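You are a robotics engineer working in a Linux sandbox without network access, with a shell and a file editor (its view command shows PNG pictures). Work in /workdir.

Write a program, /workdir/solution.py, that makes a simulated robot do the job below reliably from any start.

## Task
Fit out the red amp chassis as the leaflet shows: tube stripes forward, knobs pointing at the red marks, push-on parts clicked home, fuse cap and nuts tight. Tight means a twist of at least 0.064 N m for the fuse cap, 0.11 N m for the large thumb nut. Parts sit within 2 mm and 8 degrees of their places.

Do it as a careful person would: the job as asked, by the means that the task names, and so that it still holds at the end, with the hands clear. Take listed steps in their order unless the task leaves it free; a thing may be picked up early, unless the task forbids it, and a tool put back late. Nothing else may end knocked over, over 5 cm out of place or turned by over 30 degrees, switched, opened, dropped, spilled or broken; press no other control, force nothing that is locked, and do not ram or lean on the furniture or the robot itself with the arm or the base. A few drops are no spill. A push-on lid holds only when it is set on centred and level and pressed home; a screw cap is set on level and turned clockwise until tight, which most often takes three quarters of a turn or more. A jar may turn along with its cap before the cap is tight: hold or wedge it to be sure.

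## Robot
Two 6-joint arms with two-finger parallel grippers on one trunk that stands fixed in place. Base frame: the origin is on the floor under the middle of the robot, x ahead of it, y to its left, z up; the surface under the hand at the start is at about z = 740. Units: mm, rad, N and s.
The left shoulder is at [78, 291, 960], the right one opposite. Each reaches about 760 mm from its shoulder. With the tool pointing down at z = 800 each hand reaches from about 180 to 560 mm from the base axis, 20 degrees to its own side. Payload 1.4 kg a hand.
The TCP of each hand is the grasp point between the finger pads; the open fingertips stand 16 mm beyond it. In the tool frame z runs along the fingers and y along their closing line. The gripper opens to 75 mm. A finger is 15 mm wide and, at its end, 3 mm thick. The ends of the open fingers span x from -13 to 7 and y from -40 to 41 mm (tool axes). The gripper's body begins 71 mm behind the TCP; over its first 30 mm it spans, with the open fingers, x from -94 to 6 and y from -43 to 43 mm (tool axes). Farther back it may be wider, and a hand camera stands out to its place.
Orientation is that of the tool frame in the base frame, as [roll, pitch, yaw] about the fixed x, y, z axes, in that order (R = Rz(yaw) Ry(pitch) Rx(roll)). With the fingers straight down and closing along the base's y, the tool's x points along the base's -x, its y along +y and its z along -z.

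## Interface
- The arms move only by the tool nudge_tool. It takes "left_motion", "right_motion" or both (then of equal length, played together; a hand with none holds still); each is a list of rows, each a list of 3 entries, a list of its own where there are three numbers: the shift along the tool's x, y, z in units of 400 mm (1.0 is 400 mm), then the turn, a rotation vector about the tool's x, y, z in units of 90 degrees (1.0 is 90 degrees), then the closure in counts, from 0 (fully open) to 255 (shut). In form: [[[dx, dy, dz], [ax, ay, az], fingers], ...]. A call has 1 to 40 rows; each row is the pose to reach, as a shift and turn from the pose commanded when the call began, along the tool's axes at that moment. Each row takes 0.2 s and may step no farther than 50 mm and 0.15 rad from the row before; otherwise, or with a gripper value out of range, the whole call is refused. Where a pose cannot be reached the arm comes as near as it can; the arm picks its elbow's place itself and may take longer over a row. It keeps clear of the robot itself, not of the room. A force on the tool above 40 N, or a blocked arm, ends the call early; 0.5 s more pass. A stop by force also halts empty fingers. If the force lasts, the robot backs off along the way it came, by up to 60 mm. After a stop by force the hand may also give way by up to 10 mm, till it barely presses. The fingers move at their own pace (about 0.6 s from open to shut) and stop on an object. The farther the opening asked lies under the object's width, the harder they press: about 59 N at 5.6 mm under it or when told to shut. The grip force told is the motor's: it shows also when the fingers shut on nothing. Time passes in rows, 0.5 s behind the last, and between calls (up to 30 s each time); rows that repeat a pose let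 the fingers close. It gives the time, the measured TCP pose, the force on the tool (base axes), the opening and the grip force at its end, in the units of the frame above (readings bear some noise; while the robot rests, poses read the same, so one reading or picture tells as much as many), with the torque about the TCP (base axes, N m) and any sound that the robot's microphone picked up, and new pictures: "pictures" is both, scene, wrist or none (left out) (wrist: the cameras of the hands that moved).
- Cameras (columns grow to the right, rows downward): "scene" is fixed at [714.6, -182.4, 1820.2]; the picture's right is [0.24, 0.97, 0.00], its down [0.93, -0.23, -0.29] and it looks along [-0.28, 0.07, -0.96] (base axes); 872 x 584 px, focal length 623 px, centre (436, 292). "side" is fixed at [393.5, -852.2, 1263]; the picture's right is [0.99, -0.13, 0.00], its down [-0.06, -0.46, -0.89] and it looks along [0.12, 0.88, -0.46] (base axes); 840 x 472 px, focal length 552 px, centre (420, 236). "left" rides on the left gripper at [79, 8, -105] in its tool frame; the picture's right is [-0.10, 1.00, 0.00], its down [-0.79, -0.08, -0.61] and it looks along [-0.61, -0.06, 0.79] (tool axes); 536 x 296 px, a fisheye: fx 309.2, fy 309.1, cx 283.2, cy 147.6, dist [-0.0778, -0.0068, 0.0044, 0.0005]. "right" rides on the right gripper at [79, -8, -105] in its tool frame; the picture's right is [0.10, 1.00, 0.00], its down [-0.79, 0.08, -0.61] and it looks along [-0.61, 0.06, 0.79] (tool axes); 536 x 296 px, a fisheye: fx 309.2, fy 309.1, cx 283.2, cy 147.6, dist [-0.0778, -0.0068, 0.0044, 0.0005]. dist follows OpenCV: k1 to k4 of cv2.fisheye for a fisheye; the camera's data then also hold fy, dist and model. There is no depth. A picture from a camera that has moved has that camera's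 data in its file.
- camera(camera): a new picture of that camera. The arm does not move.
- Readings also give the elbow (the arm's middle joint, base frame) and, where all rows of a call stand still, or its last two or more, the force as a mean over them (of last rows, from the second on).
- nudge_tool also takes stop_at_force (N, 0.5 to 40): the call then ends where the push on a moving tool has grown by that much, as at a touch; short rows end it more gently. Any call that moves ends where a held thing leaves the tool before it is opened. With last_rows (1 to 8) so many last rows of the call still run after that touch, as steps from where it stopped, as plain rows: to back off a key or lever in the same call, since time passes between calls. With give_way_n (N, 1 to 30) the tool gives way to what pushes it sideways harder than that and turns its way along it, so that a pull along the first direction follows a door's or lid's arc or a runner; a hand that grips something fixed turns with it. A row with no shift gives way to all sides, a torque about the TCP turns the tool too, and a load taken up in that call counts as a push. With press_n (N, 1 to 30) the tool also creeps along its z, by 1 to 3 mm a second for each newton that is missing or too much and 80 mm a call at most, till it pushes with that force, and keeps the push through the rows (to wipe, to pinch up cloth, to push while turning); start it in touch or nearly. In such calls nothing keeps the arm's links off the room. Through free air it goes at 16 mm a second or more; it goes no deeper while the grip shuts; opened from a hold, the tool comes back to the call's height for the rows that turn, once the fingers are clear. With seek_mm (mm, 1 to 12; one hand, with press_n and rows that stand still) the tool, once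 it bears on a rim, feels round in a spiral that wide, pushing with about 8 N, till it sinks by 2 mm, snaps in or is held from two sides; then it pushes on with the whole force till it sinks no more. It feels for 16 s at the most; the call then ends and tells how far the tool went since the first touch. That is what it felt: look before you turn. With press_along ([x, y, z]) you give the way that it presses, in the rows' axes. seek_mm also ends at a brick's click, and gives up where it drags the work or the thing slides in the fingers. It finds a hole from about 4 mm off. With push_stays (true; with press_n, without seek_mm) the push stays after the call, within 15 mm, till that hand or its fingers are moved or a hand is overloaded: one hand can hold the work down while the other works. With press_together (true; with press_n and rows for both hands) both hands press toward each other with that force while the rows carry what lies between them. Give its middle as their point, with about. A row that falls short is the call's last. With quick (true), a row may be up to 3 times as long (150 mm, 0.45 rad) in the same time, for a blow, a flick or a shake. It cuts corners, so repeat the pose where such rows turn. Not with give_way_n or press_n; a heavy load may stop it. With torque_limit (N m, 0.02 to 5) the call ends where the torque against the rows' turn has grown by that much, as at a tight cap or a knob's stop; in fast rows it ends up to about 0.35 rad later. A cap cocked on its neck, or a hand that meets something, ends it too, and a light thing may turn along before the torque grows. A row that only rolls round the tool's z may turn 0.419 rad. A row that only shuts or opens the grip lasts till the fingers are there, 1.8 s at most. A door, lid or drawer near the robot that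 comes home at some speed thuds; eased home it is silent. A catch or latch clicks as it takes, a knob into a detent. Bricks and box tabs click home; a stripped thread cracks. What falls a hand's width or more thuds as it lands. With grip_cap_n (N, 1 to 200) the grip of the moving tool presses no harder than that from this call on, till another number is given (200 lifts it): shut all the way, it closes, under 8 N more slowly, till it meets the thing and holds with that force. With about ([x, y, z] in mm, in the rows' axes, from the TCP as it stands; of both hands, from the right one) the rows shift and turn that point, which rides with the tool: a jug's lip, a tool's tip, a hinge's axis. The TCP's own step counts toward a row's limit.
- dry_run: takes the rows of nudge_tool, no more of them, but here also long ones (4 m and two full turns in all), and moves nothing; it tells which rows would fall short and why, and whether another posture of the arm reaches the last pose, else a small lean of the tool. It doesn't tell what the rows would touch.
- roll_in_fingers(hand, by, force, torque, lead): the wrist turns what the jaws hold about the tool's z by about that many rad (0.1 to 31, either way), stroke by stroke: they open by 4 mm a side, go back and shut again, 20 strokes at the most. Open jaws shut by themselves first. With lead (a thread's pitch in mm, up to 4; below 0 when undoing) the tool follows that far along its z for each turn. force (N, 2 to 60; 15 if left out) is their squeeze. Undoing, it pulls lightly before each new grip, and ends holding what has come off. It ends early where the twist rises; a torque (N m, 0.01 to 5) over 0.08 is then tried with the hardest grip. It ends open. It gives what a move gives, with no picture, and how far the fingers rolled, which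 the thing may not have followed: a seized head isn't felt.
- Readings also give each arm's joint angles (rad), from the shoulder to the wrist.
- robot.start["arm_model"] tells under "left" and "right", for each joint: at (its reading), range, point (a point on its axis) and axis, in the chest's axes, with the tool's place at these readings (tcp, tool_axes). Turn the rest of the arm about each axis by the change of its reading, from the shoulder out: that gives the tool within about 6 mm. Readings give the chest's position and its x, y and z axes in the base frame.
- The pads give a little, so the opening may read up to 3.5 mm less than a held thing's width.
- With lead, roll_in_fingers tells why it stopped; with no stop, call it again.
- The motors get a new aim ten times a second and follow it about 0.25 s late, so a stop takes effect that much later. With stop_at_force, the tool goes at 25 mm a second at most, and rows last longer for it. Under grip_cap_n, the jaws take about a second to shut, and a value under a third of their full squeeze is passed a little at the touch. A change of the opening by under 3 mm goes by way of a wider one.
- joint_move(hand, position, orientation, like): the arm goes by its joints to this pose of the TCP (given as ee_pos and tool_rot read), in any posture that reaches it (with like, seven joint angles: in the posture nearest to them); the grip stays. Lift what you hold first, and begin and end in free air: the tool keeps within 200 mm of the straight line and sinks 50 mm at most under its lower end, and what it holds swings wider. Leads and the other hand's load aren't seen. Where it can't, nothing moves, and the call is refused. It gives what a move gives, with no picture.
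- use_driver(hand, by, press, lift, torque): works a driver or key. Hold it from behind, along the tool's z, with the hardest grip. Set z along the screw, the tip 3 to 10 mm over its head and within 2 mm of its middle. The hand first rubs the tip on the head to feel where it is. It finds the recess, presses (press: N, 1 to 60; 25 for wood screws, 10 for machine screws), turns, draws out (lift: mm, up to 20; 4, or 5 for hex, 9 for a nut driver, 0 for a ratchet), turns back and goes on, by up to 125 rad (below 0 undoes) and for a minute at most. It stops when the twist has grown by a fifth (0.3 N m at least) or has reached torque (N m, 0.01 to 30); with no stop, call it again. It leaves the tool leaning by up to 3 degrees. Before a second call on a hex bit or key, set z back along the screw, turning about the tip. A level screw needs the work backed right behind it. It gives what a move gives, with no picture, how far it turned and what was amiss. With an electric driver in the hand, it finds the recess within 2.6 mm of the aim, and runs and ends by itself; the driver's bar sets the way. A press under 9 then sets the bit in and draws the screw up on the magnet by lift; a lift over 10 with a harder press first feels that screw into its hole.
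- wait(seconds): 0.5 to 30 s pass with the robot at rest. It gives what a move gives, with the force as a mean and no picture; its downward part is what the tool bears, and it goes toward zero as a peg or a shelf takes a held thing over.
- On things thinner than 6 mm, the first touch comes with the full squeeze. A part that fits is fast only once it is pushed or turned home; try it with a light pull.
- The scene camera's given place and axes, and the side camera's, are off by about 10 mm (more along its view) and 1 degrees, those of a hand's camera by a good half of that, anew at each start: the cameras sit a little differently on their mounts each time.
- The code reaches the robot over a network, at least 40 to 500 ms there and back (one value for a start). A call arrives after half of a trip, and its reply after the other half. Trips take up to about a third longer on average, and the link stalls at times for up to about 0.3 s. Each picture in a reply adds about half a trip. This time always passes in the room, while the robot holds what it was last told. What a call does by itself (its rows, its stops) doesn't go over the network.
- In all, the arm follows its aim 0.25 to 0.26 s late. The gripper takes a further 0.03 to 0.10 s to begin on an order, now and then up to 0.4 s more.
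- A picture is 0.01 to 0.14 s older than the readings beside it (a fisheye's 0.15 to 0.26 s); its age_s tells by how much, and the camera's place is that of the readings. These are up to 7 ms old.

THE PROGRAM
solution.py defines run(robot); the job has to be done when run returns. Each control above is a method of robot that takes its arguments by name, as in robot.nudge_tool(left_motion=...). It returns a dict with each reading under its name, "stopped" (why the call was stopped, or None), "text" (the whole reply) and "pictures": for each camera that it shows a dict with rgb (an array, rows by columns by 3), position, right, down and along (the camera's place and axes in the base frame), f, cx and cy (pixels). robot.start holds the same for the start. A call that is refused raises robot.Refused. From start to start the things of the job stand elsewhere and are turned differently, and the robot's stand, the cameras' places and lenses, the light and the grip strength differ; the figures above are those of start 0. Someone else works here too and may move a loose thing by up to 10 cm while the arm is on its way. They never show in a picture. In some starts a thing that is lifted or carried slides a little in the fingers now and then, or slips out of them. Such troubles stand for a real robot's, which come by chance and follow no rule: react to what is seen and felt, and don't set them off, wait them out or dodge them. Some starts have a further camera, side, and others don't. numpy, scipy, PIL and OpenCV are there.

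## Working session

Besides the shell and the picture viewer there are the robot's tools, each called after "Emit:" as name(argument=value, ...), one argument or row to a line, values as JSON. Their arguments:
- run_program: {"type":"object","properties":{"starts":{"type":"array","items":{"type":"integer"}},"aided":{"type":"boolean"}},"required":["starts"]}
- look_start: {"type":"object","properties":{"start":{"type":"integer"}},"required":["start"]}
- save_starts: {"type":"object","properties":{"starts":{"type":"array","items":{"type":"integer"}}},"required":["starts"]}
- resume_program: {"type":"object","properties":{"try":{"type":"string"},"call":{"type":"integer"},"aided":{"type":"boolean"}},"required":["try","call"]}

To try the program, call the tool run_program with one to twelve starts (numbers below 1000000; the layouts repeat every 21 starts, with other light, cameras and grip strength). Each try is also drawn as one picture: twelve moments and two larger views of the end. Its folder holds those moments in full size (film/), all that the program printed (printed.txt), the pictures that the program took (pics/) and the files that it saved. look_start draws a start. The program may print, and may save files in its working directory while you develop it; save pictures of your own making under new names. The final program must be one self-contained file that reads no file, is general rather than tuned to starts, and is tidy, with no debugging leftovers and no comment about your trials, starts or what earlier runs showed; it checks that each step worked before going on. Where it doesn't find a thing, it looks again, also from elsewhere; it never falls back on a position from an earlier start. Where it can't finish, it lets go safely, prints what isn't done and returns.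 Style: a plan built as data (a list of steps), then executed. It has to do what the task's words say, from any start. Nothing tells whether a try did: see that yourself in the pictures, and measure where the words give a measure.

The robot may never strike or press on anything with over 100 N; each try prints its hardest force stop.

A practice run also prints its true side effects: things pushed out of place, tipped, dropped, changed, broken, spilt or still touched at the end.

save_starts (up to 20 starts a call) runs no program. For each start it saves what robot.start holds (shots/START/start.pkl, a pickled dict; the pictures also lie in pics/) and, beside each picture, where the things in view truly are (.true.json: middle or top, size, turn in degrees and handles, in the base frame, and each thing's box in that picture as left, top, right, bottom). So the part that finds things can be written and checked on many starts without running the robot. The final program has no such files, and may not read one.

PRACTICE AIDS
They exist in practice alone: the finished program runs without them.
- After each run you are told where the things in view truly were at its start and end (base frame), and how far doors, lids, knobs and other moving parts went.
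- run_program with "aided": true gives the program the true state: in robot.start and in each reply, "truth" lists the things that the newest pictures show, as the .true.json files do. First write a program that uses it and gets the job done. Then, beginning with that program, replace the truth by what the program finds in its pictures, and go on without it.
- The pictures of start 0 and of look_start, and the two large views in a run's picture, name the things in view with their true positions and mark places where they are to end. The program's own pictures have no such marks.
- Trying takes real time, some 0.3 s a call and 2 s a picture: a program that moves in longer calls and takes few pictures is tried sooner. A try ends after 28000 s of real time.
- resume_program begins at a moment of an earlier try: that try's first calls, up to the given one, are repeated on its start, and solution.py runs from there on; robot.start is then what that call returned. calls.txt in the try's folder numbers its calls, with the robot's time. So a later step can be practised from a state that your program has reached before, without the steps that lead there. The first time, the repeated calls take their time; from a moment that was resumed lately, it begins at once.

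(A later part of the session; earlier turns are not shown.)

```bash
cd /workdir; wc -l src/*.py dev/*.py tools/*
```

```text
    167 src/p1_geometry.py
    225 src/p2_pictures.py
    257 src/p3_shapes.py
    133 src/p4_world.py
    205 src/p5_arm.py
    177 src/p6_planning.py
    283 src/p7_finding.py
    156 src/p8_looking.py
     11 dev/an1.py
     13 dev/an10.py
     47 dev/an11.py
     26 dev/an12.py
     22 dev/an13.py
      9 dev/an14.py
     24 dev/an15.py
     28 dev/an2.py
     13 dev/an3.py
     13 dev/an8.py
     12 dev/an8b.py
     19 dev/ba1.py
     51 dev/ba2.py
     58 dev/ba3.py
   1617 dev/core.py
     37 dev/dd.py
     10 dev/de.py
     19 dev/dv.py
     69 dev/e0.py
     26 dev/g0.py
     74 dev/k0.py
     28 dev/m0.py
     32 dev/mock.py
      9 dev/o1.py
     21 dev/o2.py
     12 dev/o3.py
      9 dev/o4.py
     15 dev/o5.py
     15 dev/o6.py
      5 dev/o7.py
      9 dev/o8.py
     11 dev/o9.py
     14 dev/t1.py
     21 dev/t2.py
      3 dev/t3.py
     17 dev/t4.py
     23 dev/t5.py
     17 dev/t6.py
     65 dev/x0.py
     90 dev/x10.py
     18 dev/x11.py
     35 dev/x9.py
     88 dev/xa.py
     30 dev/xb.py
      0 tools/__pycache__
      6 tools/build.py
      5 tools/crop.py
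      2 tools/last.sh
      7 tools/lay.py
     12 tools/mont.py
     17 tools/sheet.py
     12 tools/truth.py
   4449 totalwc: tools/__pycache__: Is a directory
```

```bash
cd /workdir; cat src/p1_geometry.py src/p2_pictures.py
```

```text
"""Fit out the amp chassis as its leaflet shows.

The world frame is that of the grey board (x away from the robot, y to its left, z as in the
base frame). Every part has its origin under its middle, z along its axis and, when it is
fitted, the axes of the chassis. Units are mm, rad and N.
"""
import re
from dataclasses import dataclass, field

import cv2
import numpy as np
from scipy.ndimage import gaussian_filter
from scipy.optimize import least_squares
from scipy.spatial.transform import Rotation

DEG = np.pi / 180
X, Y, Z = 0, 1, 2


class Trouble(Exception):
    """A step did not work and may be tried again."""


class Blocked(Trouble):
    """There is no clear way for the arm."""


class Slipped(Trouble):
    """The held part has left the fingers."""


# ---------------------------------------------------------------- poses and kinematics

def turn(axis, angle):
    """Rotation(s) about a coordinate axis, as 4 x 4 matrices."""
    angle = np.asarray(angle, float)
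    i, j = (axis + 1) % 3, (axis + 2) % 3
    pose = np.zeros(angle.shape + (4, 4))
    pose[..., axis, axis] = pose[..., 3, 3] = 1
    pose[..., i, i] = pose[..., j, j] = np.cos(angle)
    pose[..., j, i] = np.sin(angle)
    pose[..., i, j] = -pose[..., j, i]
    return pose


def shift(x=0, y=0, z=0):
    """Translation(s), as 4 x 4 matrices."""
    x, y, z = np.broadcast_arrays(x, y, z)
    pose = np.zeros(x.shape + (4, 4)) + np.eye(4)
    pose[..., 0, 3], pose[..., 1, 3], pose[..., 2, 3] = x, y, z
    return pose


def twist(vector):
    """The pose(s) of a rotation vector followed by a translation."""
    vector = np.asarray(vector, float)
    pose = shift(vector[..., 3], vector[..., 4], vector[..., 5])
    turns = Rotation.from_rotvec(vector[..., :3].reshape(-1, 3)).as_matrix()
    pose[..., :3, :3] = turns.reshape(vector.shape[:-1] + (3, 3))
    return pose


def untwist(pose):
    return np.concatenate([Rotation.from_matrix(pose[..., :3, :3]).as_rotvec(), pose[..., :3, 3]], -1)


def inverse(pose):
    result = np.zeros_like(pose)
    result[..., :3, :3] = np.swapaxes(pose[..., :3, :3], -1, -2)
    result[..., :3, 3:] = -result[..., :3, :3] @ pose[..., :3, 3:]
    result[..., 3, 3] = 1
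    return result


def carry(pose, points):
    """Points (n x 3) moved by one pose, or by each of several."""
    return np.asarray(points, float) @ np.swapaxes(pose[..., :3, :3], -1, -2) + pose[..., None, :3, 3]


def framed(axes, place):
    """The pose with the nearest true rotation to these axes (columns)."""
    left, _, right = np.linalg.svd(np.asarray(axes, float))
    pose = shift(*place)
    pose[:3, :3] = left @ right
    return pose


def about(pose, motion):
    """A motion given in the frame of pose, as a motion of the world."""
    return pose @ motion @ inverse(pose)


def length(vectors):
    return np.linalg.norm(vectors, axis=-1)


def unit(vectors):
    return vectors / (length(vectors)[..., None] + 1e-12)


def wrapped(angle):
    return (angle + np.pi) % (2 * np.pi) - np.pi


def heading(pose, axis=X):
    return np.arctan2(pose[..., 1, axis], pose[..., 0, axis])


def spread(turn_xyz, shift_xyz):
    """A pose covariance from deviations in degrees and in mm."""
    return np.diag(np.r_[np.broadcast_to(turn_xyz, 3) * DEG, np.broadcast_to(shift_xyz, 3)] ** 2)


SIDE = {"left": 1, "right": -1}
SHOULDER = {hand: np.array([60., 300 * side, 960]) for hand, side in SIDE.items()}
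LINKS = [(Z, (0, 0, 0)), (Y, (20, 0, 0)), (Y, (0, 0, 264)), (Y, (-60, 0, 245)), (X, (0, 0, 73.8)), (Z, (0, 0, 0))]
FLANGE = np.array([44, 0, 166.6])
LOWEST = np.array([-2.5, -1.5, 0.04, -1.535, -1.535, -2.059])
HIGHEST = np.array([2.5, 2.05, 3.0, 1.535, 1.535, 2.059])
STRAIGHT_ELBOW = np.arctan2(60, 245)
STIFFNESS = np.array([80, 80, 80, 10, 10, 10]) * 1000.
DOWN = np.diag([-1., 1, -1, 1])


def joint_frames(q):
    frames, pose = [], np.eye(4)
    for k, (axis, place) in enumerate(LINKS):
        pose = pose @ shift(*place) @ turn(axis, q[..., k])
        frames.append(pose)
    return frames


def forward(q):
    """The tool's pose(s) from the shoulder."""
    return joint_frames(np.asarray(q, float))[-1] @ shift(*FLANGE)


def backward(pose):
    """The joint angles for tool pose(s) from the shoulder; out of reach, the elbow is straight."""
    wrist = pose[..., :3, 3] - pose[..., :3, :3] @ FLANGE
    swing = np.arctan2(wrist[..., 1], wrist[..., 0])
    axes = turn(Z, -swing) @ pose
    pitch = np.arctan2(axes[..., 0, 2], axes[..., 2, 2]) % (2 * np.pi)
    out = np.hypot(wrist[..., 0], wrist[..., 1]) - 20 - 73.8 * np.sin(pitch)
    up = wrist[..., 2] - 73.8 * np.cos(pitch)
    forearm = np.hypot(245, 60)
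    bend = np.arccos(np.clip((out ** 2 + up ** 2 - 264 ** 2 - forearm ** 2) / (2 * 264 * forearm), -1, 1))
    lean = np.arctan2(out, up) - np.arctan2(forearm * np.sin(bend), 264 + forearm * np.cos(bend))
    elbow = bend + STRAIGHT_ELBOW
    return np.stack([swing, lean, elbow, pitch - lean - elbow, np.arcsin(np.clip(-axes[..., 1, 2], -1, 1)),
                     np.arctan2(axes[..., 1, 0], axes[..., 1, 1])], -1)


def leeway(q):
    """How far the joints are from their limits and the elbow from being straight."""
    return np.minimum(np.minimum(q - LOWEST, HIGHEST - q).min(-1), (q[..., 2] - STRAIGHT_ELBOW - .1) / 3)


def joint_torques(q, point, force):
    """The joint torques that press with a force at a point, both from the shoulder."""
    return np.array([np.cross(point - frame[:3, 3], force) @ frame[:3, axis]
                     for frame, (axis, _) in zip(joint_frames(q), LINKS)])


def pointing(place, yaw, pitch):
    """The tool pose(s) at a place, with the fingers swung forward from straight down."""
    return shift(*place) @ turn(Z, yaw) @ turn(Y, -np.asarray(pitch)) @ DOWN
# ---------------------------------------------------------------- pictures and edge fitting

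COLOURS = dict(red=(110, 35, 28), cream=(190, 175, 115), white=(205, 190, 150), board=(85, 88, 88),
               ring=(175, 115, 58), wood=(185, 150, 90), black=(25, 22, 18), mark=(190, 40, 25),
               ink=(90, 80, 55), shade=(60, 35, 22), bark=(110, 70, 32), hole=(45, 28, 15),
               finger=(45, 42, 32), behind=(150, 130, 90), paper=(205, 185, 145))
POINT, TANGENT, INWARD, CONTRAST, WIDTH = slice(0, 3), slice(3, 6), slice(6, 9), slice(9, 12), 12


def tone(rgb):
    return np.log(np.asarray(rgb, np.float32) + 12)


def edges(points, tangent, inward, inside=None, outside=None, width=0):
    """Samples of a step between two colours (any two, if none is named) or, with a width, of a line."""
    points = np.atleast_2d(points)
    samples = np.zeros((len(points), 13))
    samples[:, POINT], samples[:, TANGENT], samples[:, INWARD], samples[:, WIDTH] = points, tangent, inward, width
    if inside:
        samples[:, CONTRAST] = tone(COLOURS[inside]) - tone(COLOURS[outside])
    return samples


def straight(start, end, inward, inside=None, outside=None, step=8, width=0):
    start, way = np.array(start, float), np.subtract(end, start)
    count = max(1, round(length(way) / step))
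    return edges(start + (np.arange(count)[:, None] + .5) / count * way, unit(way), inward, inside, outside, width)


def spokes(count, first=0):
    angles = first + np.arange(count) * 2 * np.pi / count
    return np.c_[np.cos(angles), np.sin(angles), np.zeros(count)]


def circle(centre, radius, inside=None, outside=None, count=20):
    out = spokes(count)
    return edges(centre + radius * out, np.cross([0, 0, 1], out), -out, inside, outside)


def sample(image, pixels):
    grid = pixels.reshape(-1, 2).astype(np.float32)
    grid = np.pad(grid, ((0, -len(grid) % 512), (0, 0))).reshape(-1, 512, 2)
    if not len(grid):
        return np.zeros(pixels.shape[:-1] + image.shape[2:], np.float32)
    values = cv2.remap(image, grid, None, cv2.INTER_LINEAR, borderMode=cv2.BORDER_REPLICATE)
    return values.reshape((-1,) + image.shape[2:])[:pixels.size // 2].reshape(pixels.shape[:-1] + image.shape[2:])


class Picture:
    """One picture, its lens and the present estimate of its camera's pose."""

    def __init__(self, data):
        self.rgb, self.focal, self.fisheye = data["rgb"], data["f"], list(data.get("dist", []))
        self.centre = np.array([data["cx"], data["cy"]])
        self.told = framed(np.transpose([data["right"], data["down"], data["along"]]), data["position"])
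        self.size = np.array(self.rgb.shape[1::-1])
        self.sharp = cv2.GaussianBlur(tone(self.rgb), (0, 0), .6)
        self.soft = cv2.GaussianBlur(tone(self.rgb), (0, 0), 2)
        self.covered = np.zeros(self.rgb.shape[:2], np.uint8)
        self.assume(self.told, spread(1, 12))

    def assume(self, pose, cov):
        self.pose, self.cov = self.guess, self.guess_cov = pose, cov

    def project(self, points):
        """The pixels of points given in the camera's frame."""
        if not self.fisheye:
            return points[..., :2] / np.maximum(points[..., 2:], 1) * self.focal + self.centre
        radius = np.hypot(points[..., 0], points[..., 1]) + 1e-9
        angle = np.arctan2(radius, points[..., 2])
        return points[..., :2] * (self.focal * angle * self.bending(angle) / radius)[..., None] + self.centre

    def bending(self, angle):
        return np.polyval([*self.fisheye[::-1], 1], np.minimum(angle ** 2, 2.5))

    def pixels(self, points):
        return self.project((np.asarray(points, float) - self.pose[:3, 3]) @ self.pose[:3, :3])

    def rays(self, pixels):
        flat = (np.asarray(pixels, float) - self.centre) / self.focal
        radius = length(flat) + 1e-12
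        angle = np.arctan(radius)
        if self.fisheye:
            for _ in range(8):
                angle = radius / self.bending(angle)
        rays = np.concatenate([flat * (np.sin(angle) / radius)[..., None], np.cos(angle)[..., None]], -1)
        return rays @ self.pose[:3, :3].T

    def hits(self, pixels, height):
        rays = self.rays(pixels)
        return self.pose[:3, 3] + rays * (height - self.pose[2, 3]) / np.minimum(rays[..., 2:], -1e-3)

    def shows(self, pixels):
        inside = ((pixels > 3) & (pixels < self.size - 4)).all(-1)
        index = np.clip(pixels, 0, self.size - 1).astype(int)
        return inside & (self.covered[index[..., 1], index[..., 0]] == 0)

    def trace(self, samples, seen):
        """For edge samples under the pose(s) seen from the camera: pixel, inward normal, pixels per mm."""
        here, ahead, inward = (self.project(carry(seen, samples[:, POINT] + step))
                               for step in (0, .2 * samples[:, TANGENT], .2 * samples[:, INWARD]))
        normal = unit((ahead - here)[..., ::-1] * [-1, 1])
        scale = (normal * (inward - here)).sum(-1) * 5
        return here, normal * np.sign(scale)[..., None], np.abs(scale)

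    def match(self, samples, seen, reach):
        """The likeliest edge within reach pixels across each sample: its pixel, normal and weight."""
        here, normal, scale = self.trace(samples, seen)
        steps = np.arange(-reach - 4, reach + 4.01, .5)
        profile = sample(self.sharp, here[:, None] + steps[:, None] * normal[:, None])
        size = length(samples[:, CONTRAST])[:, None]
        value = (profile * samples[:, None, CONTRAST]).sum(-1) / np.maximum(size, .01) ** 2
        narrow = value[:, 8:-8] - (value[:, 4:-12] + value[:, 12:-4]) / 2
        broad = (value[:, 7:-9] + value[:, 8:-8] + value[:, 9:-7]) / 3 - (value[:, :-16] + value[:, 16:]) / 2
        span = (samples[:, WIDTH] * scale)[:, None]
        response = np.select([size == 0, span == 0, span < 2.2],
                             [length(profile[:, 10:-6] - profile[:, 6:-10]), value[:, 10:-6] - value[:, 6:-10], narrow],
                             broad)
        steps, before, middle, after = steps[9:-9], response[:, :-2], response[:, 1:-1], response[:, 2:]
        merit = np.where((middle >= before) & (middle > after),
                         np.minimum(middle, .5) * (1 - .5 * (steps / reach) ** 2), -1)
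        best = np.arange(len(samples)), merit.argmax(1)
        before, middle, after = before[best], middle[best], after[best]
        offset = steps[best[1]] + np.clip(.25 * (before - after) / np.minimum(before - 2 * middle + after, -1e-6), -.5, .5)
        return here + offset[:, None] * normal, normal, np.where(merit[best] > .06, np.minimum(middle / .3, 1), 0)

    def agreement(self, samples, seen):
        """How well step edges fit under each of many poses, forgiving a few pixels."""
        here, normal, _ = self.trace(samples, seen)
        contrast = samples[:, CONTRAST] / (length(samples[:, CONTRAST])[:, None] ** 2 + 1e-9)
        step = sample(self.soft, here + 3 * normal) - sample(self.soft, here - 3 * normal)
        return (np.clip((step * contrast).sum(-1), 0, .7) * self.shows(here)).sum(-1)

    def evidence(self):
        """What this picture alone says of its camera: a pose and the information on it."""
        gain = np.linalg.inv(self.cov)
        information = gain - np.linalg.inv(self.guess_cov) + np.linalg.inv(spread(20, 100))
        offset = np.linalg.solve(information, gain @ untwist(inverse(self.guess) @ self.pose))
        return self.guess @ twist(offset), information


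@dataclass(eq=False)
class Body:
    """A rigid thing: its shape, its pose and the covariance of that pose in its own axes."""
    shape: object
    pose: np.ndarray
    cov: np.ndarray


def adjust(picture, bodies, reaches=(6, 4, 3, 2, 2), hidden=None):
    """Fit the camera and the bodies to the picture's edges. Gives (samples, samples that fit) per body."""
    members = [picture] + bodies
    priors = [picture.guess] + [body.pose for body in bodies]
    gains = [np.linalg.inv(cov) for cov in [picture.guess_cov] + [body.cov for body in bodies]]
    blocks = [slice(6 * k, 6 * k + 6) for k in range(len(members))]
    outlines = [None] * len(bodies)
    for stage, reach in enumerate(reaches):
        matches = []
        for k, body in enumerate(bodies):
            seen = inverse(picture.pose) @ body.pose
            if stage in (0, len(reaches) - 2):
                samples = body.shape.outline(inverse(seen)[:3, 3])
                here, _, scale = picture.trace(samples, seen)
                samples = samples[picture.shows(here) & (scale > .1) & (carry(seen, samples[:, POINT])[:, 2] > 20)]
                if hidden:
                    samples = samples[~hidden(carry(body.pose, samples[:, POINT]), picture.pose[:3, 3], body)]
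                outlines[k] = samples
            matches.append((outlines[k][:, POINT], *picture.match(outlines[k], seen, reach)))
        for _ in range(3):
            system, pull, counts = np.zeros((6 * len(members),) * 2), np.zeros(6 * len(members)), []
            for member, prior, gain, block in zip(members, priors, gains, blocks):
                system[block, block] = gain
                pull[block] = gain @ untwist(inverse(prior) @ member.pose)
            for body, (points, found, normal, weight), block in zip(bodies, matches, blocks[1:]):
                seen = inverse(picture.pose) @ body.pose
                local = carry(seen, points)
                misses = ((picture.project(local + np.eye(4, 3, -1)[:, None] * .01) - found) * normal).sum(-1)
                miss, slope = misses[0], (misses[1:] - misses[0]).T / .01
                rows = np.zeros((len(points), len(pull)))
                rows[:, :6] = -np.c_[np.cross(local, slope), slope]
                rows[:, block] = np.c_[np.cross(points, slope @ seen[:3, :3]), slope @ seen[:3, :3]]
                trust = weight / (1 + (miss / (.25 * reach)) ** 2) / (.45 * reach) ** 2
                system += rows.T @ (rows * trust[:, None])
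                pull += rows.T @ (trust * miss)
                counts.append((len(points), float((weight * (np.abs(miss) < 1)).sum())))
            change = -np.linalg.solve(system, pull)
            for member, block in zip(members, blocks):
                member.pose = member.pose @ twist(change[block])
    cov = np.linalg.inv(system)
    for member, block in zip(members, blocks):
        member.cov = cov[block, block]
    return counts


def grid(*axes):
    return np.stack(np.meshgrid(*axes, indexing="ij"), -1).reshape(-1, len(axes))


def aim_roughly(picture, bodies, swing, roll):
    """Turn the camera's estimate by up to swing and roll degrees to where the bodies' edges fit best."""
    steps = np.arange(-swing * DEG, swing * DEG, 4 / picture.focal)
    turns = twist(grid(steps, steps, np.arange(-roll, roll + .1, 1.5) * DEG, [0], [0], [0]))
    score = np.zeros(len(turns))
    for body in bodies:
        seen = inverse(picture.pose) @ body.pose
        samples = body.shape.outline(inverse(seen)[:3, 3])
        samples = samples[(samples[:, WIDTH] == 0) & (carry(seen, samples[:, POINT])[:, 2] > 20)][::2]
        for first in range(0, len(turns), 1000):
            score[first:first + 1000] += picture.agreement(samples, inverse(turns[first:first + 1000]) @ seen)
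    picture.pose = picture.pose @ turns[score.argmax()]


def slide_roughly(pictures, body, reach, swing, step):
    """Slide a body by up to reach and turn it by up to swing degrees to where its edges fit best."""
    steps = np.arange(-(reach // step), reach // step + 1) * step
    x, y, yaw = grid(steps, steps, np.arange(-swing, swing + .1, 2) * DEG).T
    poses = shift(x, y) @ body.pose @ turn(Z, yaw)
    score = np.zeros(len(poses))
    for picture in pictures:
        samples = body.shape.outline(carry(inverse(body.pose), [picture.pose[:3, 3]])[0])
        samples = samples[samples[:, WIDTH] == 0]
        samples = samples[::len(samples) // 80 + 1]
        for first in range(0, len(poses), 1000):
            score[first:first + 1000] += picture.agreement(samples, inverse(picture.pose) @ poses[first:first + 1000])
    body.pose = poses[score.argmax()]
```

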